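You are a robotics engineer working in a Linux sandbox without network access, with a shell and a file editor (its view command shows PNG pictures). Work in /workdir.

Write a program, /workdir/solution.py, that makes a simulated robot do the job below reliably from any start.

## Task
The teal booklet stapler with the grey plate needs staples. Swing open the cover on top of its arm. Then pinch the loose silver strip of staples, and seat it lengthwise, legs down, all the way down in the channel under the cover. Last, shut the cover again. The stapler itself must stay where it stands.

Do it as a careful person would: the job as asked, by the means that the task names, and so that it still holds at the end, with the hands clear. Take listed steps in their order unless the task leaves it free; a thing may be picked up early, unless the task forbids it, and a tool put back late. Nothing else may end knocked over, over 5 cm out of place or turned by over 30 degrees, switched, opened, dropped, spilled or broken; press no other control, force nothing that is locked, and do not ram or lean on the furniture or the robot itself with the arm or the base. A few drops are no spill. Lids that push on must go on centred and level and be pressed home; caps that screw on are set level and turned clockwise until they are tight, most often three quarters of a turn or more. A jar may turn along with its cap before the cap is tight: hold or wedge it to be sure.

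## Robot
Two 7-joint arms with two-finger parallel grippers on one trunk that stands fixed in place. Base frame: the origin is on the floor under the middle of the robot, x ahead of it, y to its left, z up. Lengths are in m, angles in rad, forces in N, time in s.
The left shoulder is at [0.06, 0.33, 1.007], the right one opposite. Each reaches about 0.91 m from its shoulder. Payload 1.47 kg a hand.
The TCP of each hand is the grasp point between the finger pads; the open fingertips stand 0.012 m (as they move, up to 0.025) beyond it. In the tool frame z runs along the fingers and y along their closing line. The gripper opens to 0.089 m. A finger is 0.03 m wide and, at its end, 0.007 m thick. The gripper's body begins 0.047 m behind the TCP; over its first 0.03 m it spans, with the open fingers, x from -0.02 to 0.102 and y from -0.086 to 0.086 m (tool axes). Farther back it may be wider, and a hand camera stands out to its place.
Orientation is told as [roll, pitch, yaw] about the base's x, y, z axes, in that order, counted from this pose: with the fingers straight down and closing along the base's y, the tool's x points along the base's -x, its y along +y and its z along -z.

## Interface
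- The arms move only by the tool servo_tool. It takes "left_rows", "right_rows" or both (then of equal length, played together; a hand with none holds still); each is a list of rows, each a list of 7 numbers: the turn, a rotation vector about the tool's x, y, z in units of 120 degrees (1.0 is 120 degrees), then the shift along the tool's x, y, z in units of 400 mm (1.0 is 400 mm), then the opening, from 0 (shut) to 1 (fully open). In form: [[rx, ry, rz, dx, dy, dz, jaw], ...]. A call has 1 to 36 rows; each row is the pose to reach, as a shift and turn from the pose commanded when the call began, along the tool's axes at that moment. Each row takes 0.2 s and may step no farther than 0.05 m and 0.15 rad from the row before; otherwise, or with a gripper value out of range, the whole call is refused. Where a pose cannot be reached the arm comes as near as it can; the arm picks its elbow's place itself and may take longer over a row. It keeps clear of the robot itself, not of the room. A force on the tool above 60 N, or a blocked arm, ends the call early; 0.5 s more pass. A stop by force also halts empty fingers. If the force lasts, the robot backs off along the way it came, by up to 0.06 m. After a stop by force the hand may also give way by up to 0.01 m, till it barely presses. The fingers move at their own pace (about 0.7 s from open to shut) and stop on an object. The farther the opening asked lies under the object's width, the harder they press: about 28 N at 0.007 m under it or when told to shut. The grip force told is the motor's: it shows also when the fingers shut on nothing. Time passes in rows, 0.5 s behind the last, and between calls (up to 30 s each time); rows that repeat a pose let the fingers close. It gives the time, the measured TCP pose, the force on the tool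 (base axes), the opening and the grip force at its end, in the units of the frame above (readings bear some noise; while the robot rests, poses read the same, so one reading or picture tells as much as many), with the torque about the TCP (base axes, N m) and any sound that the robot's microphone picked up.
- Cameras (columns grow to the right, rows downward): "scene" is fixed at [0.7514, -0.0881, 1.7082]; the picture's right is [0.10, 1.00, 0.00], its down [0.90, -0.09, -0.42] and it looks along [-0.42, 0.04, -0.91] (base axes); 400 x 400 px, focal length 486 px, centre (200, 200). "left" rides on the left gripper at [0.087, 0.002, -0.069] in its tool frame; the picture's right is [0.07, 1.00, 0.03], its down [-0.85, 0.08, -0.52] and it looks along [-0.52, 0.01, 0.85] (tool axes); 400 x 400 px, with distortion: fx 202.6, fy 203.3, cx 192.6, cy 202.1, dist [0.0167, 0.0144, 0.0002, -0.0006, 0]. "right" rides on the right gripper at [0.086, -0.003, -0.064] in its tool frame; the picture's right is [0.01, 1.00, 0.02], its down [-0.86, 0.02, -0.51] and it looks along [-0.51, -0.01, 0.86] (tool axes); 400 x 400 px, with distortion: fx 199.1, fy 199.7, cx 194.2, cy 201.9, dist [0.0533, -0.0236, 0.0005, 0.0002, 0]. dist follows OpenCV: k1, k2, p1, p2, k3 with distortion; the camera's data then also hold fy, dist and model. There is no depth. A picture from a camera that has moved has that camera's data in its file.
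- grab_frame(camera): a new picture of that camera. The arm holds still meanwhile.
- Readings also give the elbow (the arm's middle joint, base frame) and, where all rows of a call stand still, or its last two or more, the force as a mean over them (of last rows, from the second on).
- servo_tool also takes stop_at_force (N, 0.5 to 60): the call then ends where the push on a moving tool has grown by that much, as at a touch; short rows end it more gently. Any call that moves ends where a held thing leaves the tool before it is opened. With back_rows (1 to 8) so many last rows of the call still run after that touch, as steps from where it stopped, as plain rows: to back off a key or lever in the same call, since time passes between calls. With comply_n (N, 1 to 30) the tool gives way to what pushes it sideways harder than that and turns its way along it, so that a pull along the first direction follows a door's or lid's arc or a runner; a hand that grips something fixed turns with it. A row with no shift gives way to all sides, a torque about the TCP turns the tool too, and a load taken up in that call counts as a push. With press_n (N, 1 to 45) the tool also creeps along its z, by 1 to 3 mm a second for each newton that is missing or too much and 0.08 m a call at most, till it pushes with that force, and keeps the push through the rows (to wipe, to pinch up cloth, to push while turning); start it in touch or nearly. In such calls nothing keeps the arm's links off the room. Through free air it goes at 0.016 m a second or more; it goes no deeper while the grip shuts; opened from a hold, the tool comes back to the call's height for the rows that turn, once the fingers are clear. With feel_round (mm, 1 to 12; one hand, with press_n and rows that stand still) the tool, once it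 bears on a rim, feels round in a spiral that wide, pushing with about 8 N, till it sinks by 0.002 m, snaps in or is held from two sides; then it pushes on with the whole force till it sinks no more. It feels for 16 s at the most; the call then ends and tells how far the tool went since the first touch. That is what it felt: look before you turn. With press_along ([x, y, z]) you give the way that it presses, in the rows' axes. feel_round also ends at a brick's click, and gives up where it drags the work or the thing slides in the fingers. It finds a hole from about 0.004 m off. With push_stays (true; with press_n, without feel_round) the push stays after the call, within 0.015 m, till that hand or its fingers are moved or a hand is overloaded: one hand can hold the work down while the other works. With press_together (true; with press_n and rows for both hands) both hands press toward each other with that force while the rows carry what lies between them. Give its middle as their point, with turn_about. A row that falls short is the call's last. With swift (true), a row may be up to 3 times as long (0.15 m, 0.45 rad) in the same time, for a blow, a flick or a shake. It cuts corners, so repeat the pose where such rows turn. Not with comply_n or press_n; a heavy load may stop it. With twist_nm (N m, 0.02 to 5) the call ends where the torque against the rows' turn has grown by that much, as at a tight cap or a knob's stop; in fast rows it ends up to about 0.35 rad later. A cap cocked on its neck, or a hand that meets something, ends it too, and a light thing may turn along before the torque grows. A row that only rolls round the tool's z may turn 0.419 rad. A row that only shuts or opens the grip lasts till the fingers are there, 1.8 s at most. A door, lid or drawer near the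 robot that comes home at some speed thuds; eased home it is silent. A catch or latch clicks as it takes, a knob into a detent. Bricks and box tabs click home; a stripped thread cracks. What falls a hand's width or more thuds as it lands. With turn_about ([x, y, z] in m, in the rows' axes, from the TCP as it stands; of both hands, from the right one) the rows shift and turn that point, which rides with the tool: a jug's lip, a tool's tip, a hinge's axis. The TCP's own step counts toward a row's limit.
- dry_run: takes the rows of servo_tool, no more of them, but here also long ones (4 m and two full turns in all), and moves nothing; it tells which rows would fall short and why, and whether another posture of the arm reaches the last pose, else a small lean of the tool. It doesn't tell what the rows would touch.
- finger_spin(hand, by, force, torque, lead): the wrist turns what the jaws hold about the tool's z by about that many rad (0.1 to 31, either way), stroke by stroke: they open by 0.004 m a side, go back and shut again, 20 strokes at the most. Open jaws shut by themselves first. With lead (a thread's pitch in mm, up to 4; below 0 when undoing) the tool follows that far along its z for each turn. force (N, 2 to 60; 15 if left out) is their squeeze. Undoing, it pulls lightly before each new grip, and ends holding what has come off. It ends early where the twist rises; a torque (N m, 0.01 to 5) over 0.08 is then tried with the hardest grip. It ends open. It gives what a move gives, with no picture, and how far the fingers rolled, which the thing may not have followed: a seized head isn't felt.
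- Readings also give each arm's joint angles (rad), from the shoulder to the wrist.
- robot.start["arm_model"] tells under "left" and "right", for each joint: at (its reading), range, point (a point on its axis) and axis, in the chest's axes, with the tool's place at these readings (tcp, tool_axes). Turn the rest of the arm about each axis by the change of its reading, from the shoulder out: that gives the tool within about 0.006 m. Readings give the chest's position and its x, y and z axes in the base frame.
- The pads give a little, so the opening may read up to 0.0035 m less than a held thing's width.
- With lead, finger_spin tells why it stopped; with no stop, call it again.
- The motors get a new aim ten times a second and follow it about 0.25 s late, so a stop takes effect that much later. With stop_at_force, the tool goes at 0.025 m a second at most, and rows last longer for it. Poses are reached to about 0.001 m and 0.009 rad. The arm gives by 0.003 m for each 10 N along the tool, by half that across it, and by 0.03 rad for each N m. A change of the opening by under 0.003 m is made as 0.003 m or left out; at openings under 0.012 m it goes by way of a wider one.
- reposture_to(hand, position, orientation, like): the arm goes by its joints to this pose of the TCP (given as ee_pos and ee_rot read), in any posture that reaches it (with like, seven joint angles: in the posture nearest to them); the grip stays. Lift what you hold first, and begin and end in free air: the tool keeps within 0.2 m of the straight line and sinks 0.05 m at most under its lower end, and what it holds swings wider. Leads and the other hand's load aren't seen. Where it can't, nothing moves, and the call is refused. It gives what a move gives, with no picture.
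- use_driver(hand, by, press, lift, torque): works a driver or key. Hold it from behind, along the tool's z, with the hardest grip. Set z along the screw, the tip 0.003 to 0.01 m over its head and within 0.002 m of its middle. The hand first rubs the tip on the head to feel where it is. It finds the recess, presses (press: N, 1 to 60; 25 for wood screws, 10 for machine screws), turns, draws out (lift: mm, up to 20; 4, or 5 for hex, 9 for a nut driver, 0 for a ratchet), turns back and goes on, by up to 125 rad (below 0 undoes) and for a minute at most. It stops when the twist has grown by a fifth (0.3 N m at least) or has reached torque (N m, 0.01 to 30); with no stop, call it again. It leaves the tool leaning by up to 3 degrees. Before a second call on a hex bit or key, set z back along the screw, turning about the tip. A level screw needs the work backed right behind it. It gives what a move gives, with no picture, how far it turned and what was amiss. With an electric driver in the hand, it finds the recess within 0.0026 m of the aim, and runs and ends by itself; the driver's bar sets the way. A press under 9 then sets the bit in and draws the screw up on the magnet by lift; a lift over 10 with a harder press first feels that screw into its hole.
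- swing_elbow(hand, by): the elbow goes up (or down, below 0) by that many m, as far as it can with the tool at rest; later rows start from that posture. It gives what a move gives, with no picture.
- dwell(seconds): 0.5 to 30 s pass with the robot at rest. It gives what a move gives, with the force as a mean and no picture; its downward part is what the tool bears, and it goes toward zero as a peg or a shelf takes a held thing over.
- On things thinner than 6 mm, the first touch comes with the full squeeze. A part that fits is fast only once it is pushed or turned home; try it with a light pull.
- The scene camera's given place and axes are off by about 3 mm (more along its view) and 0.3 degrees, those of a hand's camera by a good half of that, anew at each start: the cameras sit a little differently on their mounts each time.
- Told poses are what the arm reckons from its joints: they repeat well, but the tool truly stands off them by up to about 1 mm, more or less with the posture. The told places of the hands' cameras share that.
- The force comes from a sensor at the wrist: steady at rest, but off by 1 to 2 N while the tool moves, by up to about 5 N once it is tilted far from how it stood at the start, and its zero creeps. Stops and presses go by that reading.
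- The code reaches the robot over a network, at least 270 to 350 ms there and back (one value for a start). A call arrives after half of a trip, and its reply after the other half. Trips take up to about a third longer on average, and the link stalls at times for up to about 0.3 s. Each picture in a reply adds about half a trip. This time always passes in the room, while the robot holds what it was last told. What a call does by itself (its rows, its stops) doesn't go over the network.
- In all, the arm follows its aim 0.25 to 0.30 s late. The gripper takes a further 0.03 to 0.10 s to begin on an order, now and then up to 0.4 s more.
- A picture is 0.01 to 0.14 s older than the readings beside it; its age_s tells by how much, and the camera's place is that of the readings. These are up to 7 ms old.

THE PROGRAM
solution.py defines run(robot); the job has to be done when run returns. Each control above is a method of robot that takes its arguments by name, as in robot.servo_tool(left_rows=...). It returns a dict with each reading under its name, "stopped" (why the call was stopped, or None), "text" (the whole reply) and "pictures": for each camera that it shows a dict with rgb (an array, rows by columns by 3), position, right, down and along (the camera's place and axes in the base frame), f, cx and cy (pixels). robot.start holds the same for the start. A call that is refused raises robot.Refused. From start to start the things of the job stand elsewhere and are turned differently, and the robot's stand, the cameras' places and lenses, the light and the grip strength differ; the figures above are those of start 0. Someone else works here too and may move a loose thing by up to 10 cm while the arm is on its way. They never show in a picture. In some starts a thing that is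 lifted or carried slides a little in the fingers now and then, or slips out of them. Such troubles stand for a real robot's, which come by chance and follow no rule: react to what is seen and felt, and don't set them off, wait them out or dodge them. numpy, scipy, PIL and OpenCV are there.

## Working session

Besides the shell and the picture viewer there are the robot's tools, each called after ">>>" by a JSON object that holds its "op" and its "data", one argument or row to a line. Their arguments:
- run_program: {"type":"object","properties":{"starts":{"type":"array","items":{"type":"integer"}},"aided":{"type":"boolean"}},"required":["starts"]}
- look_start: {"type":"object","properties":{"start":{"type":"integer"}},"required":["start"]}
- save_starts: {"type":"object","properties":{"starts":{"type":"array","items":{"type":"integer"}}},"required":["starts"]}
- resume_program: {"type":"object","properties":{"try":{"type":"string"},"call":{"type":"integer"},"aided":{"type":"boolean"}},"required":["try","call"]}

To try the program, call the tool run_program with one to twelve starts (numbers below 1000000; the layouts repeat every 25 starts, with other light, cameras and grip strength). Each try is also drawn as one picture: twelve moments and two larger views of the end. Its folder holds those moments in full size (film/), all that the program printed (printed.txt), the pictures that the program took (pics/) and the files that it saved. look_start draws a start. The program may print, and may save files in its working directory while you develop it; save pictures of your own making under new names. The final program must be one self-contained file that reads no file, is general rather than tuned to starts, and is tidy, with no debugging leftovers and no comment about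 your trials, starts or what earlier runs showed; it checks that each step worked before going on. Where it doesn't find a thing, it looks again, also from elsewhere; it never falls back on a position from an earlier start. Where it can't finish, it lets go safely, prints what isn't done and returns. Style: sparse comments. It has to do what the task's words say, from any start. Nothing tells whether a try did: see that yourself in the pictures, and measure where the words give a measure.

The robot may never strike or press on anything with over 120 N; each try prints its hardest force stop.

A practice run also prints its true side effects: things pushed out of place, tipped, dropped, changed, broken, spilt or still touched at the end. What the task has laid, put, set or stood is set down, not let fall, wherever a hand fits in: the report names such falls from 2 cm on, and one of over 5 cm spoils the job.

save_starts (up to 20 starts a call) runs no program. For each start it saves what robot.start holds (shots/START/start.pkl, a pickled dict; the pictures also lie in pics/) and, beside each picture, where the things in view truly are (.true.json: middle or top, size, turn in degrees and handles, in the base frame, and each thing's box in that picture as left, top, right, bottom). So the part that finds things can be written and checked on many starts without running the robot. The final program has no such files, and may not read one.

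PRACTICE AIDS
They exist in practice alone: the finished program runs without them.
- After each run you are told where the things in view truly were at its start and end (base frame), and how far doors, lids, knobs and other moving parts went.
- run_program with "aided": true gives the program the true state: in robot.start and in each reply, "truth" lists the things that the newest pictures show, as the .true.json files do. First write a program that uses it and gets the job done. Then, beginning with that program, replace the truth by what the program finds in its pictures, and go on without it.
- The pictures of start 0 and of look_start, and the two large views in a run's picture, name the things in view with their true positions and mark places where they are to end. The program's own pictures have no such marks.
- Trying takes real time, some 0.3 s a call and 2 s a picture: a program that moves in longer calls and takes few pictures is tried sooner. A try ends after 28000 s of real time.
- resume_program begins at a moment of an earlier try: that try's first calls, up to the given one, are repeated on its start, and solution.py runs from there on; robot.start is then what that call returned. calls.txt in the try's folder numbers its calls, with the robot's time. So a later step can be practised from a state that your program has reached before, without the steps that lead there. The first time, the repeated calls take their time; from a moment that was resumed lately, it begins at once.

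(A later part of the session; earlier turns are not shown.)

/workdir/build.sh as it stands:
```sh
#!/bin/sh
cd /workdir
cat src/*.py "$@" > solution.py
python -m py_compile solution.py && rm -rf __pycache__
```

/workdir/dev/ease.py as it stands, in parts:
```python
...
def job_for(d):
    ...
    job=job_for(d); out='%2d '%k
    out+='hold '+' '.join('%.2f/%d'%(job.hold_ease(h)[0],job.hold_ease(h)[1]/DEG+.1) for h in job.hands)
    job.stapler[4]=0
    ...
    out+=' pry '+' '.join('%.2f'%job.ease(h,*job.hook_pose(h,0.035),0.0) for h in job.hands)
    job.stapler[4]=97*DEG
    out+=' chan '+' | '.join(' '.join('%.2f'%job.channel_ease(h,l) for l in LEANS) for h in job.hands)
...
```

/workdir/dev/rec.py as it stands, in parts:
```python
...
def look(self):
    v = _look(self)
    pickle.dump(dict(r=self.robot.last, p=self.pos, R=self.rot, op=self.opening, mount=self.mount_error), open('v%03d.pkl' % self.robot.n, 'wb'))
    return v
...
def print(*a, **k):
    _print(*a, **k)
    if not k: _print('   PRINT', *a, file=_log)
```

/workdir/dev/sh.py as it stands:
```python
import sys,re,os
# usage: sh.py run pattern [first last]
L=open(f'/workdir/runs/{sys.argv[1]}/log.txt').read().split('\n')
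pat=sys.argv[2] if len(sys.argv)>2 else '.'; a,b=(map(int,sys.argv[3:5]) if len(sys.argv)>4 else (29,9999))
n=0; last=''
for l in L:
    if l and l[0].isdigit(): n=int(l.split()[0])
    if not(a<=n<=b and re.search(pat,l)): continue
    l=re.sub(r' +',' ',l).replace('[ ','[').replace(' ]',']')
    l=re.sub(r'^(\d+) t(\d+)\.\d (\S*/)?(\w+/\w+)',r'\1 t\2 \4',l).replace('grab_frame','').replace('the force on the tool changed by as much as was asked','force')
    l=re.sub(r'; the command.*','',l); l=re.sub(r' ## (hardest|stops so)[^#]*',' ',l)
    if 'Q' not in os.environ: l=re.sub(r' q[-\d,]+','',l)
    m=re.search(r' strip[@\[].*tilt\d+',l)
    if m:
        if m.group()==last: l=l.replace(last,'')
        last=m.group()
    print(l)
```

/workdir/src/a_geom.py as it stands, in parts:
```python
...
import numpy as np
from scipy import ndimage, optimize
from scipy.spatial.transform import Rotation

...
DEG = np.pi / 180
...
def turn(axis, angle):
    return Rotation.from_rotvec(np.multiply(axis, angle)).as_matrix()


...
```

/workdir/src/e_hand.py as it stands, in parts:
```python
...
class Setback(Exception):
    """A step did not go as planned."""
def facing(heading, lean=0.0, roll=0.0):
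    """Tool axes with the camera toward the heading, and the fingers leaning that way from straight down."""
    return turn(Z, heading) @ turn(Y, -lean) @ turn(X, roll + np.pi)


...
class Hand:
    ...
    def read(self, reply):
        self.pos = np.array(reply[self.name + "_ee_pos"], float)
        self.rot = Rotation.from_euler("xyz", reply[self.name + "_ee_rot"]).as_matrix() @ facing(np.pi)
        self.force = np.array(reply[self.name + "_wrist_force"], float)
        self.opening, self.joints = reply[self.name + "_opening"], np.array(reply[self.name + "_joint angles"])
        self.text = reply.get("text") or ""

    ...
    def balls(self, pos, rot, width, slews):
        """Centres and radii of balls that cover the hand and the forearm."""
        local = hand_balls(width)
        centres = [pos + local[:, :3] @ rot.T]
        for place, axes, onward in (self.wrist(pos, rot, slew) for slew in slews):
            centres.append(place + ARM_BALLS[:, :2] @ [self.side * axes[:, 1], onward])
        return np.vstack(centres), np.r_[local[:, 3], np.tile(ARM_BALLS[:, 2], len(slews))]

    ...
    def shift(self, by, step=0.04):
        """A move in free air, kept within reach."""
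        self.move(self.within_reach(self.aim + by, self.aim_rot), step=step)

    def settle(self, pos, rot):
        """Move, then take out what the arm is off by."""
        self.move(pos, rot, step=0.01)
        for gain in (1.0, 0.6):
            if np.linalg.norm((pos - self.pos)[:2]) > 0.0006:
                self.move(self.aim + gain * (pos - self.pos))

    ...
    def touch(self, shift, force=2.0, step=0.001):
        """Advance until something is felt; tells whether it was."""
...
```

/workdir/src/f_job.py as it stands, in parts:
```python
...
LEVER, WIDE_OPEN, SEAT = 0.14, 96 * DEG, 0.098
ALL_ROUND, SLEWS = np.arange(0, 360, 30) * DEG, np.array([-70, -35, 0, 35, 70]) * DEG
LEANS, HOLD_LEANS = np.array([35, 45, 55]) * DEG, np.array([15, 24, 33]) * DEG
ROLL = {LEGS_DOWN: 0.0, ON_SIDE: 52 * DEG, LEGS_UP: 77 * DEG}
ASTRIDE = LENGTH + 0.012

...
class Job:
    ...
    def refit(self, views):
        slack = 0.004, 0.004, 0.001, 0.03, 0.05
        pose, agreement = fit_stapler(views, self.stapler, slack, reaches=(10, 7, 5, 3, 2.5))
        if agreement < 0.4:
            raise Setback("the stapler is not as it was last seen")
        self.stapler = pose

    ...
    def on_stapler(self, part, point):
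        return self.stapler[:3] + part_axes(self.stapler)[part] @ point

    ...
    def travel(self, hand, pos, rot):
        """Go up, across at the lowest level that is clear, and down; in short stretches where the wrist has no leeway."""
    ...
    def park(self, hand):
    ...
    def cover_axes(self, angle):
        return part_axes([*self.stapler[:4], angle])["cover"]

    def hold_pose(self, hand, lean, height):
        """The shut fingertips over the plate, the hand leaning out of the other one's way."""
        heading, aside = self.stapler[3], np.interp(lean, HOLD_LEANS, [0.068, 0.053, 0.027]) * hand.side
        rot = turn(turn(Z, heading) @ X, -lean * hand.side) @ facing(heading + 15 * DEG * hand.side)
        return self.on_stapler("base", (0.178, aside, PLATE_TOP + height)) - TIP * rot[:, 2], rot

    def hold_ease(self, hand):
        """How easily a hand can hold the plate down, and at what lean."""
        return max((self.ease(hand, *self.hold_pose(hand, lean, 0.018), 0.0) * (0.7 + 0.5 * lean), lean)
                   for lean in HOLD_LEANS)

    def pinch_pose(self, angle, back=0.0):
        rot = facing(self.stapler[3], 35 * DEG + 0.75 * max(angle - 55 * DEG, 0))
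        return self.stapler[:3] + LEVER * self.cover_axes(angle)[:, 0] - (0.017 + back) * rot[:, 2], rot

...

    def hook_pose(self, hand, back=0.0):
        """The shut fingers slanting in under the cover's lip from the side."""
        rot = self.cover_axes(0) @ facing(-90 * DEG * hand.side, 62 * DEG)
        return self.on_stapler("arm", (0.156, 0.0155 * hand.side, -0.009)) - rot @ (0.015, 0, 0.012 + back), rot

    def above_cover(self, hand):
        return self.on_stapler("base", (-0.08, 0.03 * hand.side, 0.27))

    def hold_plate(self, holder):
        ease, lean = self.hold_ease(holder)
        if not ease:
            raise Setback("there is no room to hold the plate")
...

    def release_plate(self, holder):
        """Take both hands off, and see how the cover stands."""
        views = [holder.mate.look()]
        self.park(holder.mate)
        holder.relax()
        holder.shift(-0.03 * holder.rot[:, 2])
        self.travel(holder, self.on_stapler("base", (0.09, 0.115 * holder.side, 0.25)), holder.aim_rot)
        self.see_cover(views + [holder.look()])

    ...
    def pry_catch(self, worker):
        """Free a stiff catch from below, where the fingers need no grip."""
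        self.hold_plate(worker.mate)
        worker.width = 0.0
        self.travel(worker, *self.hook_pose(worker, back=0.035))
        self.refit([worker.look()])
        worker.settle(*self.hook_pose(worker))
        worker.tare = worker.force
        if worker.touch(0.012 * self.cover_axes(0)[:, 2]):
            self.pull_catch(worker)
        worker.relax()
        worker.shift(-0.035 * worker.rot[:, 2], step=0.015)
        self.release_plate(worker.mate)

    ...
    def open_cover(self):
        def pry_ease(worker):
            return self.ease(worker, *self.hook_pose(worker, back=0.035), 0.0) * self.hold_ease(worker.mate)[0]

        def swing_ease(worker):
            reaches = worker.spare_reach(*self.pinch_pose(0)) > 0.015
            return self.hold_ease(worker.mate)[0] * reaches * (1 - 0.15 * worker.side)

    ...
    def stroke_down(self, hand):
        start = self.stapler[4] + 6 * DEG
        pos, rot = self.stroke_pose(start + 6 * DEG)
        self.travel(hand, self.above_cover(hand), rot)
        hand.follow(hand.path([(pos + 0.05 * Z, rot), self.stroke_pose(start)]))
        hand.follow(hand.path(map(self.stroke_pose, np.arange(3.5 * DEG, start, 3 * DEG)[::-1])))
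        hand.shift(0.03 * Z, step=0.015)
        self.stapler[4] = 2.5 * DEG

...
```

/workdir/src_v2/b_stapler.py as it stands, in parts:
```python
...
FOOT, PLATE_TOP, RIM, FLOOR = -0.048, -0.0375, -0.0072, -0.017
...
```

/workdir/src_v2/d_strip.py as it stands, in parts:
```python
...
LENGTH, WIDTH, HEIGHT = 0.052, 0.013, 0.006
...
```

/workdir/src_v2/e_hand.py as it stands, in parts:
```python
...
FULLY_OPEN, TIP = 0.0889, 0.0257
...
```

```bash
cd /workdir; cat > dev/ed.py <<'E'
def sub(a,b,f='/workdir/src/f_job.py'):
    s=open(f).read(); assert s.count(a)==1,(f,a,s.count(a))
    open(f,'w').write(s.replace(a,b))
E
cd dev; python - <<'E'
from ed import sub
sub('''LEANS, HOLD_LEANS = np.array([35, 45, 55]) * DEG, np.array([15, 24, 33]) * DEG
''','''LEANS, HOLD_LEANS, HOOK_SKEWS = np.radians([35, 45, 55]), np.radians([0, 15, 24, 33]), np.radians([0, 20, 40])
''')
sub('np.arange(0, 360, 30) * DEG, np.array([-70, -35, 0, 35, 70]) * DEG','np.arange(0, 360, 30) * DEG, np.radians([-70, -35, 0, 35, 70])')
sub('[0.068, 0.053, 0.027]','[0.068, 0.068, 0.053, 0.027]')
sub('''    def hold_ease(self, hand):
        """How easily a hand can hold the plate down, and at what lean."""
        return max((self.ease(hand, *self.hold_pose(hand, lean, 0.018), 0.0) * (0.7 + 0.5 * lean), lean)
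                   for lean in HOLD_LEANS)
''','''    def hold_ease(self, hand, leans):
        """How easily a hand can hold the plate down, and at what lean."""
        return max((self.ease(hand, *self.hold_pose(hand, lean, 0.018), 0.0) * (0.7 + lean / 2), lean) for lean in leans)
''')
sub('''    def hook_pose(self, hand, back=0.0):
        """The shut fingers slanting in under the cover's lip from the side."""
        rot = self.cover_axes(0) @ facing(-90 * DEG * hand.side, 62 * DEG)
        return self.on_stapler("arm", (0.156, 0.0155 * hand.side, -0.009)) - rot @ (0.015, 0, 0.012 + back), rot

    def above_cover(self, hand):
        return self.on_stapler("base", (-0.08, 0.03 * hand.side, 0.27))

    def hold_plate(self, holder):
        ease, lean = self.hold_ease(holder)
''','''    def hook_pose(self, hand, skew, back=0.0):
        """The shut fingers slanting in under the cover's lip from the side."""
        rot = self.cover_axes(0) @ facing(-90 * DEG * hand.side, 60 * DEG, skew * hand.side)
        lip = self.on_stapler("arm", (0.149 + 0.007 / np.cos(skew), 0.0155 * hand.side, -0.009))
        return lip - rot @ (0.015, 0, 0.012 + back), rot

    def hook_ease(self, hand):
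        """How easily a hand gets under the lip, and how far from square."""
        return max((self.ease(hand, *self.hook_pose(hand, skew, 0.04), 0.0) * (1 - skew / 2), skew) for skew in HOOK_SKEWS)

    def hold_plate(self, holder, leans):
        ease, lean = self.hold_ease(holder, leans)
''')
sub('''        self.hold_plate(worker.mate)
        worker.width = 0.0
        self.travel(worker, *self.hook_pose(worker, back=0.035))
        self.refit([worker.look()])
        worker.settle(*self.hook_pose(worker))
''','''        self.hold_plate(worker.mate, HOLD_LEANS)
        worker.width, skew = 0.0, self.hook_ease(worker)[1]
        self.travel(worker, *self.hook_pose(worker, skew, back=0.04))
        self.refit([worker.look()])
        worker.settle(*self.hook_pose(worker, skew))
''')
sub('worker.shift(-0.035 * worker.rot','worker.shift(-0.04 * worker.rot')
sub('''        self.hold_plate(worker.mate)
''','''        self.hold_plate(worker.mate, HOLD_LEANS[1:])
''')
sub('self.ease(worker, *self.hook_pose(worker, back=0.035), 0.0) * self.hold_ease(worker.mate)[0]','self.hook_ease(worker)[0] * self.hold_ease(worker.mate, HOLD_LEANS)[0]')
sub('self.hold_ease(worker.mate)[0] * reaches','self.hold_ease(worker.mate, HOLD_LEANS[1:])[0] * reaches')
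sub('self.above_cover(hand), rot)','self.on_stapler("base", (-0.08, 0.03 * hand.side, 0.27)), rot)')
E
cd ..; ./build.sh dev/rec.py
```

```text
(no output)
```

>>> {"op": "run_program", "data": {
  "starts": [17,6,19,8],
  "aided": true
}}

```text
start 17: the program ran to its end; ended at 229 s after 138 calls; force stops 0; side effects: none; picture: runs/095_start17/film.png
truly, at the start (base frame, m): stapler cover middle [0.572, -0.078, 0.856], turned to -0.0 degrees (shut 0.0, open 100.0); strip of staples middle [0.774, -0.047, 0.795], turned 103.0 degrees; stapler magazine top [0.582, -0.079, 0.84], turned 89.0 degrees; cream cleanser flip lid middle [0.556, 0.211, 1.003], turned to -0.0 degrees (shut 0.0, open 150.0); cream cleanser middle [0.556, 0.211, 0.895], turned -93.0 degrees; stapler arm middle [0.582, -0.079, 0.839], turned to -0.0 degrees (shut 0.0, open 11.0)
truly, at the end (base frame, m): stapler cover middle [0.571, -0.077, 0.856], turned to -0.0 degrees (shut 0.0, open 100.0); strip of staples middle [0.526, -0.077, 0.832], turned 178.0 degrees; stapler magazine top [0.581, -0.077, 0.84], turned 88.0 degrees; cream cleanser flip lid middle [0.556, 0.211, 1.003], turned to -0.0 degrees (shut 0.0, open 150.0); cream cleanser middle [0.556, 0.211, 0.895], turned -93.0 degrees; can of dog food middle [0.629, -0.282, 0.846], turned 53.0 degrees
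truly, parts that move: stapler cover turns from 0 (shut) to 100 (open) degrees: -0 at the start, -0 to 94.8 on the way, -0 at the end; cream cleanser flip lid turns from 0 (shut) to 150 (open) degrees: -0 at the start, -0 to -0 on the way, -0 at the end; stapler arm turns from 0 (shut) to 11 (open) degrees: -0 at the start, -0 to -0 on the way, -0 at the end; postal scale tare button slides from 0 (shut) to 2 (open) mm: -0 at the start, -0 to -0 on the way, -0 at the end; tag punch lever turns from 0 (shut) to 22 (open) degrees: -0 at the start, -0 to -0 on the way, -0 at the end; embosser lever turns from 0 (shut) to 20 (open) degrees: -0 at the start, -0 to -0 on the way, -0 at the end
The stapler is loaded and shut.

start 6: the program ran to its end; ended at 245 s after 138 calls; force stops 0; side effects: none; picture: runs/095_start6/film.png
truly, at the start (base frame, m): stapler cover middle [0.551, -0.179, 0.856], turned to -0.0 degrees (shut 0.0, open 100.0); strip of staples middle [0.502, 0.11, 0.794], turned -130.0 degrees; stapler magazine top [0.56, -0.182, 0.839], turned 72.0 degrees; stapler arm middle [0.56, -0.182, 0.838], turned to -0.0 degrees (shut 0.0, open 11.0)
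truly, at the end (base frame, m): stapler cover middle [0.552, -0.18, 0.856], turned to -0.0 degrees (shut 0.0, open 100.0); strip of staples middle [81.021, 14.882, -100.006], turned -18.0 degrees; stapler magazine top [0.562, -0.183, 0.839], turned 71.0 degrees; milk jug middle [0.607, 0.295, 0.841], turned 43.0 degrees
truly, parts that move: stapler cover turns from 0 (shut) to 100 (open) degrees: -0 at the start, -0 to 95.6 on the way, -0 at the end; stapler arm turns from 0 (shut) to 11 (open) degrees: -0 at the start, -0 to -0 on the way, -0 at the end; embosser lever turns from 0 (shut) to 20 (open) degrees: -0 at the start, -0 to -0 on the way, -0 at the end; postal scale tare button slides from 0 (shut) to 2 (open) mm: -0 at the start, -0 to -0 on the way, -0 at the end; tag punch lever turns from 0 (shut) to 22 (open) degrees: -0 at the start, -0 to -0 on the way, -0 at the end
The stapler is loaded and shut.

start 19: the program ran to its end; ended at 262 s after 176 calls; force stops 0; side effects: none; picture: runs/095_start19/film.png
truly, at the start (base frame, m): stapler cover middle [0.586, -0.134, 0.882], turned to 14.5 degrees (shut 0.0, open 100.0); strip of staples middle [0.535, 0.078, 0.802], turned 105.0 degrees; stapler magazine top [0.602, -0.138, 0.846], turned 74.0 degrees; book middle [0.559, -0.395, 0.912], turned -129.0 degrees
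truly, at the end (base frame, m): stapler cover middle [0.586, -0.134, 0.882], turned to 14.5 degrees (shut 0.0, open 100.0); strip of staples middle [0.535, 0.078, 0.802], turned 105.0 degrees; stapler magazine top [0.602, -0.138, 0.846], turned 74.0 degrees; book middle [0.559, -0.395, 0.912], turned -129.0 degrees
truly, parts that move: stapler cover turns from 0 (shut) to 100 (open) degrees: 14.5 at the start, 14.5 to 14.5 on the way, 14.5 at the end; stapler arm turns from 0 (shut) to 11 (open) degrees: -0 at the start, -0 to -0 on the way, -0 at the end; embosser lever turns from 0 (shut) to 20 (open) degrees: -0 at the start, -0 to -0 on the way, -0 at the end; postal scale tare button slides from 0 (shut) to 2 (open) mm: -0 at the start, -0 to -0 on the way, -0 at the end; tag punch lever turns from 0 (shut) to 22 (open) degrees: -0 at the start, -0 to -0 on the way, -0 at the end
Could not open the cover: there is no room to hold the plate.
Could not open the cover: there is no room to hold the plate.
Could not open the cover: there is no room to hold the plate.
Could not open the cover: there is no room to hold the plate.
Could not open the cover: there is no room to hold the plate.
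Not done: open the cover, seat the strip, shut the cover.

start 8: the program ran to its end; ended at 243 s after 138 calls; force stops 0; side effects: none; picture: runs/095_start8/film.png
truly, at the start (base frame, m): stapler cover middle [0.572, -0.095, 0.878], turned to 11.0 degrees (shut 0.0, open 100.0); strip of staples middle [0.603, 0.076, 0.803], turned 66.0 degrees; stapler magazine top [0.586, -0.091, 0.847], turned 105.0 degrees; book middle [0.528, -0.359, 0.909], turned 126.0 degrees; stapler arm middle [0.586, -0.091, 0.847], turned to -0.0 degrees (shut 0.0, open 11.0); pot of basil middle [0.538, 0.32, 0.925], turned -57.0 degrees
truly, at the end (base frame, m): stapler cover middle [0.575, -0.093, 0.864], turned to -0.0 degrees (shut 0.0, open 100.0); strip of staples middle [80.628, 16.667, -99.997], turned 15.0 degrees; stapler magazine top [0.585, -0.09, 0.847], turned 104.0 degrees; book middle [0.528, -0.359, 0.909], turned 126.0 degrees; pot of basil middle [0.538, 0.32, 0.925], turned -57.0 degrees
truly, parts that move: stapler cover turns from 0 (shut) to 100 (open) degrees: 11 at the start, -0 to 94.6 on the way, -0 at the end; stapler arm turns from 0 (shut) to 11 (open) degrees: -0 at the start, -0 to 5.8 on the way, -0 at the end; embosser lever turns from 0 (shut) to 20 (open) degrees: -0 at the start, -0 to -0 on the way, -0 at the end; postal scale tare button slides from 0 (shut) to 2 (open) mm: -0 at the start, -0 to -0 on the way, -0 at the end; tag punch lever turns from 0 (shut) to 22 (open) degrees: -0 at the start, -0 to -0 on the way, -0 at the end; bag sealer time dial turns from -90 (shut) to 90 (open) degrees: -90 at the start, -90 to -90 on the way, -90 at the end
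The stapler is loaded and shut.
```

```bash
cd /workdir; python dev/sh.py 095_start17 'pull_catch|bear|arrived|swing|unwind|proud' 29 140 | grep -v dry_run | cut -c1-130 | head -60; cd dev; cat > ease3.py <<'E'
from ease import *
job=job_for('/workdir/runs/095_start17'); job.stapler[4]=0
for h in job.hands:
  for l in HOLD_LEANS:
    a,ra=h.balls(*job.hold_pose(h,l,0.004),0.0,[0.]); out=[]
    for pose in (job.pinch_pose(0),job.pinch_pose(0,0.05),job.pinch_pose(0.3),job.hook_pose(h.mate,0)):
        b,rb=h.mate.balls(*pose,0.046,[0.]); g=np.linalg.norm(a[:,None]-b,axis=-1)-ra[:,None]-rb; out.append('%d%s'%(1000*g.min(),tuple(map(int,np.unravel_index(g.argmin(),g.shape)))))
    print(h.name,round(l/DEG),out)
E
python ease3.py
```

```text
30 t46 park/travel r10 p[359.4 -419.9 1179.5] f[0. 0. 0.] op0.0888 cov-0
32 t47 park/travel r1 p[359.7 -419.9 1169.8] f[-0.1 -0.4 0.3] op0.0888 cov-0
 arrived right slew -13 room 329 off [-0.3 0.1 -0.2]
34 t52 hold_plate/travel l10 p[619.6 25.1 1098.4] f[0.4 -0.3 -0.2] op0.0000 cov-0
36 t54 hold_plate/travel l6 p[675.5 -5.9 932.7] f[0.4 -0.8 -0.4] op0.0000 cov-0
 arrived left slew 4 room 98 off [-0.1 -0.3 0.8]
37 t54 swing_up/hold_plate  cov-0
39 t58 hold_plate/travel l2 p[673. -6.1 932.2] f[0. -0.8 0.3] op0.0000 cov-0
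41 t59 hold_plate/travel l2 p[673.7 -5.6 874.3] f[-0.1 -0.3 1.] op0.0000 cov-0
43 t61 hold_plate/travel l1 p[673. -5.9 844.5] f[-0.2 -0.3 0.2] op0.0000 cov-0
 arrived left slew 4 room 27 off [0. -0.3 0.1]
44 t64 hold_plate/touch l13 p[672.9 -6.1 829.7] f[0.3 -0.4 0.9] op0.0000 cov-0 ## stopped in row 10 (left hand): force
46 t68 swing_up/travel r10 p[508.7 -201.2 1170.4] f[0.3 -0.3 -0.1] op0.0456 cov-0
48 t72 swing_up/travel r10 p[592.7 -78.1 1032.2] f[0.4 -0.2 0.1] op0.0456 cov-0
50 t74 swing_up/travel r4 p[591.9 -77.9 921.9] f[0.5 -0.7 0.2] op0.0456 cov-0
 arrived right slew -35 room 83 off [-0.6 0.9 0.5]
51 t76 swing_up/push l6 p[673.1 -6.2 829.3] f[0.8 -0.9 6.5] op0.0000 cov-0
52 t78 swing_up/push l6 p[672.8 -6.1 828.9] f[-0.4 -0.4 14.3] op0.0000 cov-0
53 t81 swing_up/push l8 p[672.2 -5.7 828.6] f[2.1 -2.3 25.5] op0.0000 cov-0
54 t82 swing_up/push l5 p[672.2 -5.7 828.5] f[-1.6 0.4 30.9] op0.0000 cov-0
55 t82 open_cover/swing_up  cov-0
56 t85 open_cover/swing_up r5 p[623.1 -79.2 881.] f[0.3 -0.3 -0.1] op0.0456 cov-0
57 t87 swing_up/grip r1 p[622.2 -79.6 880.9] f[-1.6 -2.7 1.6] op0.0320 cov-0
58 t89 pull_catch/push r4 p[622.2 -79.6 881.1] f[-1.3 -0.5 -3.4] op0.0320 cov0
59 t90 pull_catch/push r4 p[622.2 -79.6 881.3] f[-2.2 -0.1 -7.1] op0.0320 cov0
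60 t92 pull_catch/push r4 p[621. -79.5 887.7] f[-2. -1.3 0.6] op0.0320 cov2
61 t94 pull_catch/push r6 p[620.2 -79.2 891.] f[-2.3 -3.7 -3.] op0.0320 cov4
62 t100 open_cover/swing_up r27 p[438.4 -74. 984.1] f[-0.7 -3.1 5.8] op0.0320 cov95
63 t102 swing_up/relax r1 p[438.6 -73.5 984.3] f[0.8 -3.2 0.1] op0.0320 cov95
64 t103 swing_up/grip r1 p[438. -72.8 984.4] f[0.6 -1. -0.1] op0.0496 cov95
65 t104 open_cover/swing_up r3 p[392.6 -72.2 1004.2] f[0.5 -1. -0.5] op0.0496 cov95
66 t104 swing_up/release_plate  cov95
68 t108 park/travel r10 p[381.9 -187.9 1170.1] f[0.2 -0.6 0.1] op0.0496 cov95
70 t111 park/travel r9 p[360.4 -419.5 1169.8] f[0.1 -0.1 0.] op0.0496 cov95
 arrived right slew -32 room 323 off [0.4 0.5 -0.2]
71 t114 park/unwind reposture_to cov95
72 t117 release_plate/relax l7 p[673. -5.4 829.7] f[-0.4 0. 2.6] op0.0000 cov95
73 t118 swing_up/release_plate l1 p[672.7 1.5 857.9] f[0.1 -0.5 0.3] op0.0000 cov95
75 t121 release_plate/travel l10 p[606.8 29.4 1090.2] f[0.4 -0.2 0.3] op0.0000 cov95
77 t123 release_plate/travel l2 p[587.7 35.2 1089.7] f[0.3 0.2 0.1] op0.0000 cov95
 arrived left slew -0 room 140 off [0. -0.7 0.2]
78 t123 swing_up/release_plate  cov95
 arrived left slew -5 room 276 off [-0.1 -0.5 0.3]
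87 t139 hover/travel swing_elbow cov95
 arrived right slew -29 room 62 off [-0.6 -0.5 -0.7]
 arrived right slew -32 room 54 off [-0.7 -0. -0.9]
102 t163 lay_in/travel swing_elbow cov95 strip[673 -66 889] yaw144 tilt6
 arrived right slew 8 room 48 off [-1.4 -0. -0.3]
114 t182 stroke_down/travel swing_elbow cov95 strip@[34 -2 -14] yaw178 tilt11
119 t191 stroke_down/travel swing_elbow cov95
 arrived right slew -6 room 168 off [-0.6 -0.9 -0.4]
 arrived right slew -41 room 28 off [-0.1 -0.7 -0.]
 proud 5.0
 proud -0.6
 arrived right slew 4 room 329 off [0.7 -0.7 0.3]
left 0 ['-2(29, 26)', '9(31, 28)', '0(29, 25)', '32(12, 6)']
left 15 ['15(29, 26)', '33(29, 26)', '22(29, 26)', '51(12, 6)']
left 24 ['18(29, 26)', '38(29, 26)', '27(29, 26)', '48(12, 6)']
left 33 ['11(29, 26)', '33(13, 20)', '21(13, 20)', '34(12, 6)']
right 0 ['-2(29, 12)', '9(31, 28)', '0(29, 11)', '32(26, 20)']
right 15 ['15(29, 12)', '33(29, 12)', '22(29, 12)', '51(26, 20)']
right 24 ['18(29, 12)', '38(29, 12)', '27(29, 12)', '48(26, 20)']
right 33 ['11(29, 12)', '33(27, 6)', '21(27, 6)', '34(26, 20)']
```

```bash
cd /workdir/dev; python - <<'E'
from ed import sub
s=open('/workdir/src/f_job.py').read()
a=s.index('    def hold_pose(self'); b=s.index('    def pinch_pose(')
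s=s[:a]+s[b:]
a=s.index('    def hold_plate(self'); b=s.index('    def release_plate(')
s=s[:a]+'''    def hold_pose(self, hand, hold, height):
        """The shut fingertips over a spot of the plate, the hand leaning back and to its own side."""
        x, y, lean, roll = hold
        rot = turn(Z, self.stapler[3]) @ turn(X, -roll * hand.side) @ facing(15 * DEG * hand.side, lean)
        return self.on_stapler("base", (x, y * hand.side, PLATE_TOP + height)) - TIP * rot[:, 2], rot

    def best_hold(self, worker, work_pose):
        """The merit and the way of holding the plate down beside the worker. Near its middle line it tips least."""
        holder, options = worker.mate, [(0.0, HOLDS[0])]
        there, sizes = worker.balls(*work_pose, OVER_COVER, [0.0])
        for hold in HOLDS:
            centres, radii = holder.balls(*self.hold_pose(holder, hold, 0.004), 0.0, [0.0])
            if np.min(spatial.distance_matrix(centres, there) - radii[:, None] - sizes) > 0.01:
                ease = self.ease(holder, *self.hold_pose(holder, hold, 0.018), 0.0)
                options.append((ease * (1.2 - 8 * hold[1] - 0.2 * hold[2]), hold))
        return max(options)

    def hold_plate(self, worker, work_pose):
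        holder, (merit, hold) = worker.mate, self.best_hold(worker, work_pose)
        if not merit:
            raise Setback("there is no room to hold the plate")
        self.park(worker)
        holder.width = 0.0
        self.travel(holder, *self.hold_pose(holder, hold, 0.106))
        self.refit([holder.look()])
        self.travel(holder, *self.hold_pose(holder, hold, 0.018))
        holder.tare = holder.force
        if not holder.touch(-0.025 * Z, force=3, step=0.002):
            raise Setback("the plate was not felt")

'''+s[b:]
open('/workdir/src/f_job.py','w').write(s)
sub('''LEANS, HOLD_LEANS, HOOK_SKEWS = np.radians([35, 45, 55]), np.radians([0, 15, 24, 33]), np.radians([0, 20, 40])
''','''LEANS, HOOK_SKEWS = np.radians([35, 45, 55]), np.radians([0, 20, 40])
HOLDS = list(itertools.product((0.15, 0.178, 0.195), (0.027, 0.04, 0.053, 0.066),
                               np.radians([0, 12]), np.radians([0, 15, 24, 33, 42])))
''')
sub('ASTRIDE = LENGTH + 0.012','ASTRIDE, OVER_COVER = LENGTH + 0.012, 0.046')
sub('''        self.hold_plate(worker.mate, HOLD_LEANS)
        worker.width, skew = 0.0, self.hook_ease(worker)[1]
''','''        skew = self.hook_ease(worker)[1]
        self.hold_plate(worker, self.hook_pose(worker, skew))
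        worker.width = 0.0
''')
sub('''        self.hold_plate(worker.mate, HOLD_LEANS[1:])
        worker.width = 0.046
''','''        self.hold_plate(worker, self.pinch_pose(0))
        worker.width = OVER_COVER
''')
sub('''            return self.hook_ease(worker)[0] * self.hold_ease(worker.mate, HOLD_LEANS)[0]
''','''            ease, skew = self.hook_ease(worker)
            return ease * self.best_hold(worker, self.hook_pose(worker, skew))[0]
''')
sub('self.hold_ease(worker.mate, HOLD_LEANS[1:])[0] * reaches * (1 - 0.15 * worker.side)','self.best_hold(worker, self.pinch_pose(0))[0] * reaches * (1 - 0.05 * worker.side)')
sub('from scipy import ndimage, optimize\n','from scipy import ndimage, optimize, spatial\n','/workdir/src/a_geom.py')
s=open('ease.py').read()
a=s.index("    out+='hold '"); b=s.index("    job.stapler[4]=97")
s=s[:a]+'''    job.stapler[4]=0; t=time.time()
    f=lambda m,h:'%.2f(%3d %2d %2d %2d)'%(m,h[0]*1000,h[1]*1000,h[2]/DEG+.1,h[3]/DEG+.1)
    out+='hold '+' '.join(f(*job.best_hold(h.mate,job.pinch_pose(0))) for h in job.hands)
    for h in job.hands:
        e,k=job.hook_ease(h); out+=' pry %.2f/%2d '%(e,k/DEG+.1)+f(*job.best_hold(h,job.hook_pose(h,k)))
    print(out); continue
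'''+s[b:]
open('ease.py','w').write(s)
E
python ease.py
```

```text
 0 hold 0.99(195 27  0 33) 0.90(195 27  0 15) pry 0.60/20 0.90(195 27  0 15) pry 0.00/40 0.99(195 27  0 33)
 2 hold 0.99(195 27  0 33) 0.69(195 27  0 15) pry 0.97/ 0 0.86(178 27  0 15) pry 0.00/40 0.99(195 27  0 33)
 3 hold 0.99(195 27  0 33) 0.99(195 27  0 33) pry 1.01/ 0 0.99(195 27  0 33) pry 0.65/20 0.99(195 27  0 33)
 4 hold 0.99(178 27  0 33) 0.99(195 27  0 33) pry 0.00/40 0.99(195 27  0 33) pry 1.01/ 0 0.99(178 27  0 33)
 5 hold 0.93(195 27 12 42) 0.89(178 27  0 33) pry 0.83/20 0.97(150 27  0 42) pry 0.92/ 0 0.94(150 27 12 42)
 6 hold 0.86(195 27 12 42) 0.99(195 27  0 33) pry 1.01/ 0 0.99(195 27  0 33) pry 1.01/ 0 0.94(150 27 12 42)
 7 hold 0.96(195 27  0 33) 0.99(195 27  0 33) pry 0.38/40 0.99(195 27  0 33) pry 1.01/ 0 0.96(195 27  0 33)
 8 hold 0.99(195 27  0 24) 0.59(195 40  0 15) pry 0.24/40 0.93(195 27  0  0) pry 0.00/40 0.99(195 27  0 24)
 9 hold 0.99(195 27  0 33) 0.99(195 27  0 33) pry 1.01/ 0 0.99(195 27  0 33) pry 0.18/40 0.99(195 27  0 33)
11 hold 0.99(195 27  0 33) 0.93(178 27  0 33) pry 1.01/ 0 0.97(150 27  0 42) pry 1.01/ 0 0.99(195 27  0 33)
12 hold 0.99(195 27  0 33) 0.99(195 27  0 33) pry 1.01/ 0 0.99(195 27  0 33) pry 1.01/ 0 0.99(195 27  0 33)
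13 hold 0.99(195 27  0 24) 0.99(178 27  0 33) pry 0.94/ 0 0.99(178 27  0 33) pry 1.01/ 0 0.99(195 27  0 24)
15 hold 0.99(195 27  0 33) 0.87(195 27  0 15) pry 0.00/40 0.93(195 27  0  0) pry 0.33/40 0.99(195 27  0 33)
17 hold 0.69(195 27  0 15) 0.87(195 27  0 15) pry 0.37/40 0.93(195 27  0  0) pry 0.33/40 0.75(195 27 12 15)
18 hold 0.98(178 27  0 33) 0.99(195 27  0 33) pry 0.61/ 0 0.99(195 27  0 33) pry 1.01/ 0 0.98(178 27  0 33)
19 hold 0.81(178 40 12 42) 0.89(195 27  0 15) pry 0.97/ 0 0.89(195 27  0 15) pry 0.29/40 0.94(150 27 12 42)
20 hold 0.92(195 27 12 42) 0.99(195 27  0 33) pry 1.01/ 0 0.99(195 27  0 33) pry 0.69/20 0.94(150 27 12 42)
21 hold 0.99(195 27  0 33) 0.99(195 27  0 33) pry 1.01/ 0 0.99(195 27  0 33) pry 1.01/ 0 0.99(195 27  0 33)
22 hold 0.99(195 27  0 33) 0.00(195 66 12 42) pry 1.01/ 0 0.84(195 40  0  0) pry 0.51/40 0.99(195 27  0 33)
1799167232.0330849
```

```bash
cd /workdir/dev; python - <<'E'
from ed import sub
sub('''                ease = self.ease(holder, *self.hold_pose(holder, hold, 0.018), 0.0)
                options.append((ease * (1.2 - 8 * hold[1] - 0.2 * hold[2]), hold))
''','''                x, y, lean, roll = hold
                steadiness = 1.3 - 3 * abs(x - 0.17) - 8 * y - 0.2 * lean - 0.05 * roll
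                options.append((steadiness * self.ease(holder, *self.hold_pose(holder, hold, 0.018), 0.0), hold))
''')
sub('Near its middle line it tips least','Held near its middle it tips least')
E
cd ..; ./build.sh dev/rec.py
```

```text
(no output)
```

>>> {"op": "run_program", "data": {
  "starts": [19,9,20,1,10,14,16,23,24,47],
  "aided": true
}}

```text
start 19: the program ran to its end; ended at 269 s after 157 calls; force stops 0; side effects: none; picture: runs/096_start19/film.png
truly, at the start (base frame, m): stapler cover middle [0.586, -0.134, 0.882], turned to 14.5 degrees (shut 0.0, open 100.0); strip of staples middle [0.535, 0.078, 0.802], turned 105.0 degrees; stapler magazine top [0.602, -0.138, 0.846], turned 74.0 degrees; book middle [0.559, -0.395, 0.912], turned -129.0 degrees
truly, at the end (base frame, m): stapler cover middle [0.593, -0.135, 0.863], turned to -0.0 degrees (shut 0.0, open 100.0); strip of staples middle [0.55, -0.12, 0.839], turned -16.0 degrees; stapler magazine top [0.602, -0.138, 0.846], turned 74.0 degrees; book middle [0.559, -0.395, 0.912], turned -129.0 degrees
truly, parts that move: stapler cover turns from 0 (shut) to 100 (open) degrees: 14.5 at the start, -0 to 97.7 on the way, -0 at the end; stapler arm turns from 0 (shut) to 11 (open) degrees: -0 at the start, -0 to -0 on the way, -0 at the end; embosser lever turns from 0 (shut) to 20 (open) degrees: -0 at the start, -0 to -0 on the way, -0 at the end; postal scale tare button slides from 0 (shut) to 2 (open) mm: -0 at the start, -0 to -0 on the way, -0 at the end; tag punch lever turns from 0 (shut) to 22 (open) degrees: -0 at the start, -0 to -0 on the way, -0 at the end; bag sealer time dial turns from -90 (shut) to 90 (open) degrees: -90 at the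 start, -90 to -90 on the way, -90 at the end; bag sealer arm turns from 0 (shut) to 20 (open) degrees: -0 at the start, -0 to -0 on the way, -0 at the end; sharpener shavings drawer slides from 0 (shut) to 70 (open) mm: 0 at the start, 0 to 0 on the way, 0 at the end
The stapler is loaded and shut.

start 9: the program ran to its end; ended at 245 s after 148 calls; force stops 0; side effects: none; picture: runs/096_start9/film.png
truly, at the start (base frame, m): stapler cover middle [0.575, 0.037, 0.868], turned to -0.0 degrees (shut 0.0, open 100.0); strip of staples middle [0.664, 0.309, 0.807], turned -22.0 degrees; stapler magazine top [0.585, 0.035, 0.851], turned 83.0 degrees; bottle of hardener middle [0.525, 0.199, 0.883], turned -50.0 degrees; stapler arm middle [0.585, 0.035, 0.851], turned to -0.0 degrees (shut 0.0, open 11.0)
truly, at the end (base frame, m): stapler cover middle [0.575, 0.037, 0.868], turned to -0.0 degrees (shut 0.0, open 100.0); strip of staples middle [78.423, 25.262, -99.993], turned 171.0 degrees; stapler magazine top [0.585, 0.036, 0.851], turned 83.0 degrees; bottle of hardener middle [0.525, 0.199, 0.883], turned -50.0 degrees
truly, parts that move: stapler cover turns from 0 (shut) to 100 (open) degrees: -0 at the start, -0 to 96.3 on the way, -0 at the end; stapler arm turns from 0 (shut) to 11 (open) degrees: -0 at the start, -0 to 2.7 on the way, -0 at the end; embosser lever turns from 0 (shut) to 20 (open) degrees: -0 at the start, -0 to -0 on the way, -0 at the end; postal scale tare button slides from 0 (shut) to 2 (open) mm: -0 at the start, -0 to -0 on the way, -0 at the end; tag punch lever turns from 0 (shut) to 22 (open) degrees: -0 at the start, -0 to -0 on the way, -0 at the end
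The strip slipped from the fingers.
The stapler is loaded and shut.

start 20: the program ran to its end; ended at 276 s after 159 calls; force stops 0; side effects: none; picture: runs/096_start20/film.png
truly, at the start (base frame, m): stapler cover middle [0.573, -0.147, 0.857], turned to -0.0 degrees (shut 0.0, open 100.0); strip of staples middle [0.649, 0.115, 0.796], turned -146.0 degrees; stapler magazine top [0.582, -0.15, 0.84], turned 76.0 degrees; bottle of craft paint middle [0.564, -0.42, 0.842], turned 12.0 degrees; stapler arm middle [0.582, -0.15, 0.839], turned to -0.0 degrees (shut 0.0, open 11.0)
truly, at the end (base frame, m): stapler cover middle [0.573, -0.147, 0.857], turned to -0.0 degrees (shut 0.0, open 100.0); strip of staples middle [80.944, 15.351, -100.004], turned 165.0 degrees; stapler magazine top [0.583, -0.149, 0.84], turned 75.0 degrees; bottle of craft paint middle [0.564, -0.42, 0.842], turned 12.0 degrees
truly, parts that move: stapler cover turns from 0 (shut) to 100 (open) degrees: -0 at the start, -0 to 96.7 on the way, -0 at the end; stapler arm turns from 0 (shut) to 11 (open) degrees: -0 at the start, -0 to -0 on the way, -0 at the end; postal scale tare button slides from 0 (shut) to 2 (open) mm: -0 at the start, -0 to -0 on the way, -0 at the end; tag punch lever turns from 0 (shut) to 22 (open) degrees: -0 at the start, -0 to -0 on the way, -0 at the end; embosser lever turns from 0 (shut) to 20 (open) degrees: -0 at the start, -0 to -0 on the way, -0 at the end
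The stapler is loaded and shut.

start 1: the program ran to its end; ended at 241 s after 142 calls; force stops 0; side effects: none; picture: runs/096_start1/film.png
truly, at the start (base frame, m): stapler cover middle [0.515, -0.012, 0.879], turned to 15.4 degrees (shut 0.0, open 100.0); strip of staples middle [0.581, 0.221, 0.798], turned -114.0 degrees; stapler magazine top [0.532, -0.012, 0.843], turned 91.0 degrees; book middle [0.581, -0.261, 0.897], turned 30.0 degrees; stapler arm middle [0.532, -0.012, 0.842], turned to -0.0 degrees (shut 0.0, open 11.0)
truly, at the end (base frame, m): stapler cover middle [0.522, -0.012, 0.86], turned to -0.0 degrees (shut 0.0, open 100.0); strip of staples middle [80.29, 18.42, -100.002], turned -179.0 degrees; stapler magazine top [0.532, -0.012, 0.843], turned 91.0 degrees; book middle [0.581, -0.261, 0.897], turned 30.0 degrees
truly, parts that move: stapler cover turns from 0 (shut) to 100 (open) degrees: 15.4 at the start, -0 to 99.1 on the way, -0 at the end; stapler arm turns from 0 (shut) to 11 (open) degrees: -0 at the start, -0 to -0 on the way, -0 at the end; embosser lever turns from 0 (shut) to 20 (open) degrees: -0 at the start, -0 to -0 on the way, -0 at the end; postal scale tare button slides from 0 (shut) to 2 (open) mm: -0 at the start, -0 to -0 on the way, -0 at the end; tag punch lever turns from 0 (shut) to 22 (open) degrees: -0 at the start, -0 to -0 on the way, -0 at the end
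The stapler is loaded and shut.

start 10: the program ran to its end; ended at 380 s after 238 calls; force stops 0; side effects: none; picture: runs/096_start10/film.png
truly, at the start (base frame, m): stapler cover middle [0.568, -0.098, 0.874], turned to -0.0 degrees (shut 0.0, open 100.0); strip of staples middle [0.547, 0.228, 0.812], turned -29.0 degrees; stapler magazine top [0.578, -0.099, 0.857], turned 83.0 degrees; stapler arm middle [0.577, -0.099, 0.856], turned to -0.0 degrees (shut 0.0, open 11.0); mug middle [0.514, -0.366, 0.857], turned -147.0 degrees; bottle of craft paint middle [0.632, 0.13, 0.855], turned -98.0 degrees
truly, at the end (base frame, m): stapler cover middle [0.567, -0.098, 0.874], turned to -0.0 degrees (shut 0.0, open 100.0); strip of staples middle [0.522, -0.091, 0.849], turned -7.0 degrees; stapler magazine top [0.576, -0.099, 0.857], turned 83.0 degrees; mug middle [0.514, -0.366, 0.857], turned -147.0 degrees
truly, parts that move: stapler cover turns from 0 (shut) to 100 (open) degrees: -0 at the start, -0 to 97.4 on the way, -0 at the end; stapler arm turns from 0 (shut) to 11 (open) degrees: -0 at the start, -0 to -0 on the way, -0 at the end; embosser lever turns from 0 (shut) to 20 (open) degrees: -0 at the start, -0 to -0 on the way, -0 at the end; postal scale tare button slides from 0 (shut) to 2 (open) mm: -0 at the start, -0 to -0 on the way, -0 at the end; tag punch lever turns from 0 (shut) to 22 (open) degrees: -0 at the start, -0 to -0 on the way, -0 at the end
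Could not seat the strip: the fingers did not come down beside the strip.
Could not seat the strip: the fingers did not come down beside the strip.
The stapler is loaded and shut.

start 14: the program ran to its end; ended at 269 s after 155 calls; force stops 0; side effects: none; picture: runs/096_start14/film.png
truly, at the start (base frame, m): stapler cover middle [0.601, 0.011, 0.873], turned to 7.0 degrees (shut 0.0, open 100.0); strip of staples middle [0.663, 0.183, 0.802], turned 8.0 degrees; stapler magazine top [0.613, 0.012, 0.847], turned 93.0 degrees; book middle [0.543, 0.391, 0.914], turned -86.0 degrees; bottle of craft paint middle [0.572, -0.195, 0.846], turned 79.0 degrees
truly, at the end (base frame, m): stapler cover middle [0.603, 0.012, 0.864], turned to -0.0 degrees (shut 0.0, open 100.0); strip of staples middle [78.737, 24.212, -99.998], turned -177.0 degrees; stapler magazine top [0.613, 0.012, 0.847], turned 93.0 degrees; book middle [0.543, 0.391, 0.914], turned -86.0 degrees
truly, parts that move: stapler cover turns from 0 (shut) to 100 (open) degrees: 7 at the start, -0 to 97 on the way, -0 at the end; stapler arm turns from 0 (shut) to 11 (open) degrees: -0 at the start, -0 to -0 on the way, -0 at the end; tag punch lever turns from 0 (shut) to 22 (open) degrees: -0 at the start, -0 to -0 on the way, -0 at the end; postal scale tare button slides from 0 (shut) to 2 (open) mm: -0 at the start, -0 to -0 on the way, -0 at the end; embosser lever turns from 0 (shut) to 20 (open) degrees: -0 at the start, -0 to -0 on the way, -0 at the end
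The stapler is loaded and shut.

start 16: the program ran to its end; ended at 235 s after 132 calls; force stops 0; side effects: none; picture: runs/096_start16/film.png
truly, at the start (base frame, m): stapler cover middle [0.523, -0.02, 0.878], turned to 11.4 degrees (shut 0.0, open 100.0); strip of staples middle [0.602, 0.312, 0.802], turned 157.0 degrees; stapler magazine top [0.537, -0.019, 0.846], turned 93.0 degrees; stapler arm middle [0.537, -0.019, 0.846], turned to -0.0 degrees (shut 0.0, open 11.0); booklet stapler middle [0.568, -0.018, 0.83], turned 93.0 degrees
truly, at the end (base frame, m): stapler cover middle [0.527, -0.02, 0.863], turned to -0.0 degrees (shut 0.0, open 100.0); strip of staples middle [79.56, 21.284, -99.998], turned 4.0 degrees; stapler magazine top [0.537, -0.019, 0.846], turned 93.0 degrees
truly, parts that move: stapler cover turns from 0 (shut) to 100 (open) degrees: 11.4 at the start, -0 to 98.7 on the way, -0 at the end; stapler arm turns from 0 (shut) to 11 (open) degrees: -0 at the start, -0 to -0 on the way, -0 at the end; embosser lever turns from 0 (shut) to 20 (open) degrees: -0 at the start, -0 to -0 on the way, -0 at the end; postal scale tare button slides from 0 (shut) to 2 (open) mm: -0 at the start, -0 to -0 on the way, -0 at the end; tag punch lever turns from 0 (shut) to 22 (open) degrees: -0 at the start, -0 to -0 on the way, -0 at the end
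The stapler is loaded and shut.

start 23: the program ran to its end; ended at 278 s after 159 calls; force stops 0; side effects: none; picture: runs/096_start23/film.png
truly, at the start (base frame, m): stapler cover middle [0.531, -0.117, 0.857], turned to -0.0 degrees (shut 0.0, open 100.0); strip of staples middle [0.529, 0.092, 0.796], turned 71.0 degrees; stapler magazine top [0.541, -0.118, 0.84], turned 81.0 degrees; stapler arm middle [0.541, -0.118, 0.84], turned to -0.0 degrees (shut 0.0, open 11.0); booklet stapler middle [0.572, -0.123, 0.824], turned 81.0 degrees; book middle [0.65, 0.315, 0.903], turned -49.0 degrees
truly, at the end (base frame, m): stapler cover middle [0.531, -0.117, 0.857], turned to -0.0 degrees (shut 0.0, open 100.0); strip of staples middle [81.599, 11.395, -100.004], turned 171.0 degrees; stapler magazine top [0.541, -0.118, 0.84], turned 81.0 degrees; book middle [0.65, 0.315, 0.903], turned -49.0 degrees
truly, parts that move: stapler cover turns from 0 (shut) to 100 (open) degrees: -0 at the start, -0 to 97.5 on the way, -0 at the end; stapler arm turns from 0 (shut) to 11 (open) degrees: -0 at the start, -0 to -0 on the way, -0 at the end; embosser lever turns from 0 (shut) to 20 (open) degrees: -0 at the start, -0 to -0 on the way, -0 at the end; postal scale tare button slides from 0 (shut) to 2 (open) mm: -0 at the start, -0 to -0 on the way, -0 at the end; tag punch lever turns from 0 (shut) to 22 (open) degrees: -0 at the start, -0 to -0 on the way, -0 at the end
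The stapler is loaded and shut.

start 24: the program ran to its end; ended at 221 s after 132 calls; force stops 0; side effects: none; picture: runs/096_start24/film.png
truly, at the start (base frame, m): stapler cover middle [0.594, -0.101, 0.874], turned to 13.4 degrees (shut 0.0, open 100.0); strip of staples middle [0.674, 0.276, 0.795], turned 81.0 degrees; stapler magazine top [0.61, -0.102, 0.839], turned 90.0 degrees; stapler arm middle [0.61, -0.102, 0.839], turned to -0.0 degrees (shut 0.0, open 11.0)
truly, at the end (base frame, m): stapler cover middle [0.6, -0.101, 0.856], turned to -0.0 degrees (shut 0.0, open 100.0); strip of staples middle [79.976, 19.782, -100.005], turned 0.0 degrees; stapler magazine top [0.61, -0.101, 0.839], turned 90.0 degrees
truly, parts that move: stapler cover turns from 0 (shut) to 100 (open) degrees: 13.4 at the start, -0 to 96.4 on the way, -0 at the end; stapler arm turns from 0 (shut) to 11 (open) degrees: -0 at the start, -0 to -0 on the way, -0 at the end; postal scale tare button slides from 0 (shut) to 2 (open) mm: -0 at the start, -0 to -0 on the way, -0 at the end; tag punch lever turns from 0 (shut) to 22 (open) degrees: -0 at the start, -0 to -0 on the way, -0 at the end; embosser lever turns from 0 (shut) to 20 (open) degrees: -0 at the start, -0 to -0 on the way, -0 at the end; bag sealer time dial turns from -90 (shut) to 90 (open) degrees: -90 at the start, -90 to -90 on the way, -90 at the end
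The stapler is loaded and shut.

start 47: the program ran to its end; ended at 343 s after 217 calls; force stops 0; side effects: none; picture: runs/096_start47/film.png
truly, at the start (base frame, m): stapler cover middle [0.529, -0.059, 0.864], turned to -0.0 degrees (shut 0.0, open 100.0); strip of staples middle [0.552, 0.173, 0.803], turned -141.0 degrees; stapler magazine top [0.539, -0.061, 0.848], turned 78.0 degrees; box of crackers middle [0.537, -0.351, 0.91], turned 57.0 degrees; stapler arm middle [0.539, -0.061, 0.847], turned to -0.0 degrees (shut 0.0, open 11.0); booklet stapler middle [0.569, -0.068, 0.831], turned 78.0 degrees
truly, at the end (base frame, m): stapler cover middle [0.529, -0.059, 0.864], turned to -0.0 degrees (shut 0.0, open 100.0); strip of staples middle [81.894, 8.935, -99.997], turned 168.0 degrees; stapler magazine top [0.539, -0.061, 0.848], turned 78.0 degrees; box of crackers middle [0.537, -0.351, 0.91], turned 57.0 degrees; book middle [0.637, 0.415, 0.911], turned -8.0 degrees
truly, parts that move: stapler cover turns from 0 (shut) to 100 (open) degrees: -0 at the start, -0 to 95.7 on the way, -0 at the end; stapler arm turns from 0 (shut) to 11 (open) degrees: -0 at the start, -0 to -0 on the way, -0 at the end; embosser lever turns from 0 (shut) to 20 (open) degrees: -0 at the start, -0 to -0 on the way, -0 at the end; tag punch lever turns from 0 (shut) to 22 (open) degrees: -0 at the start, -0 to -0 on the way, -0 at the end; postal scale tare button slides from 0 (shut) to 2 (open) mm: -0 at the start, -0 to -0 on the way, -0 at the end
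The strip slipped from the fingers.
The stapler is loaded and shut.
```

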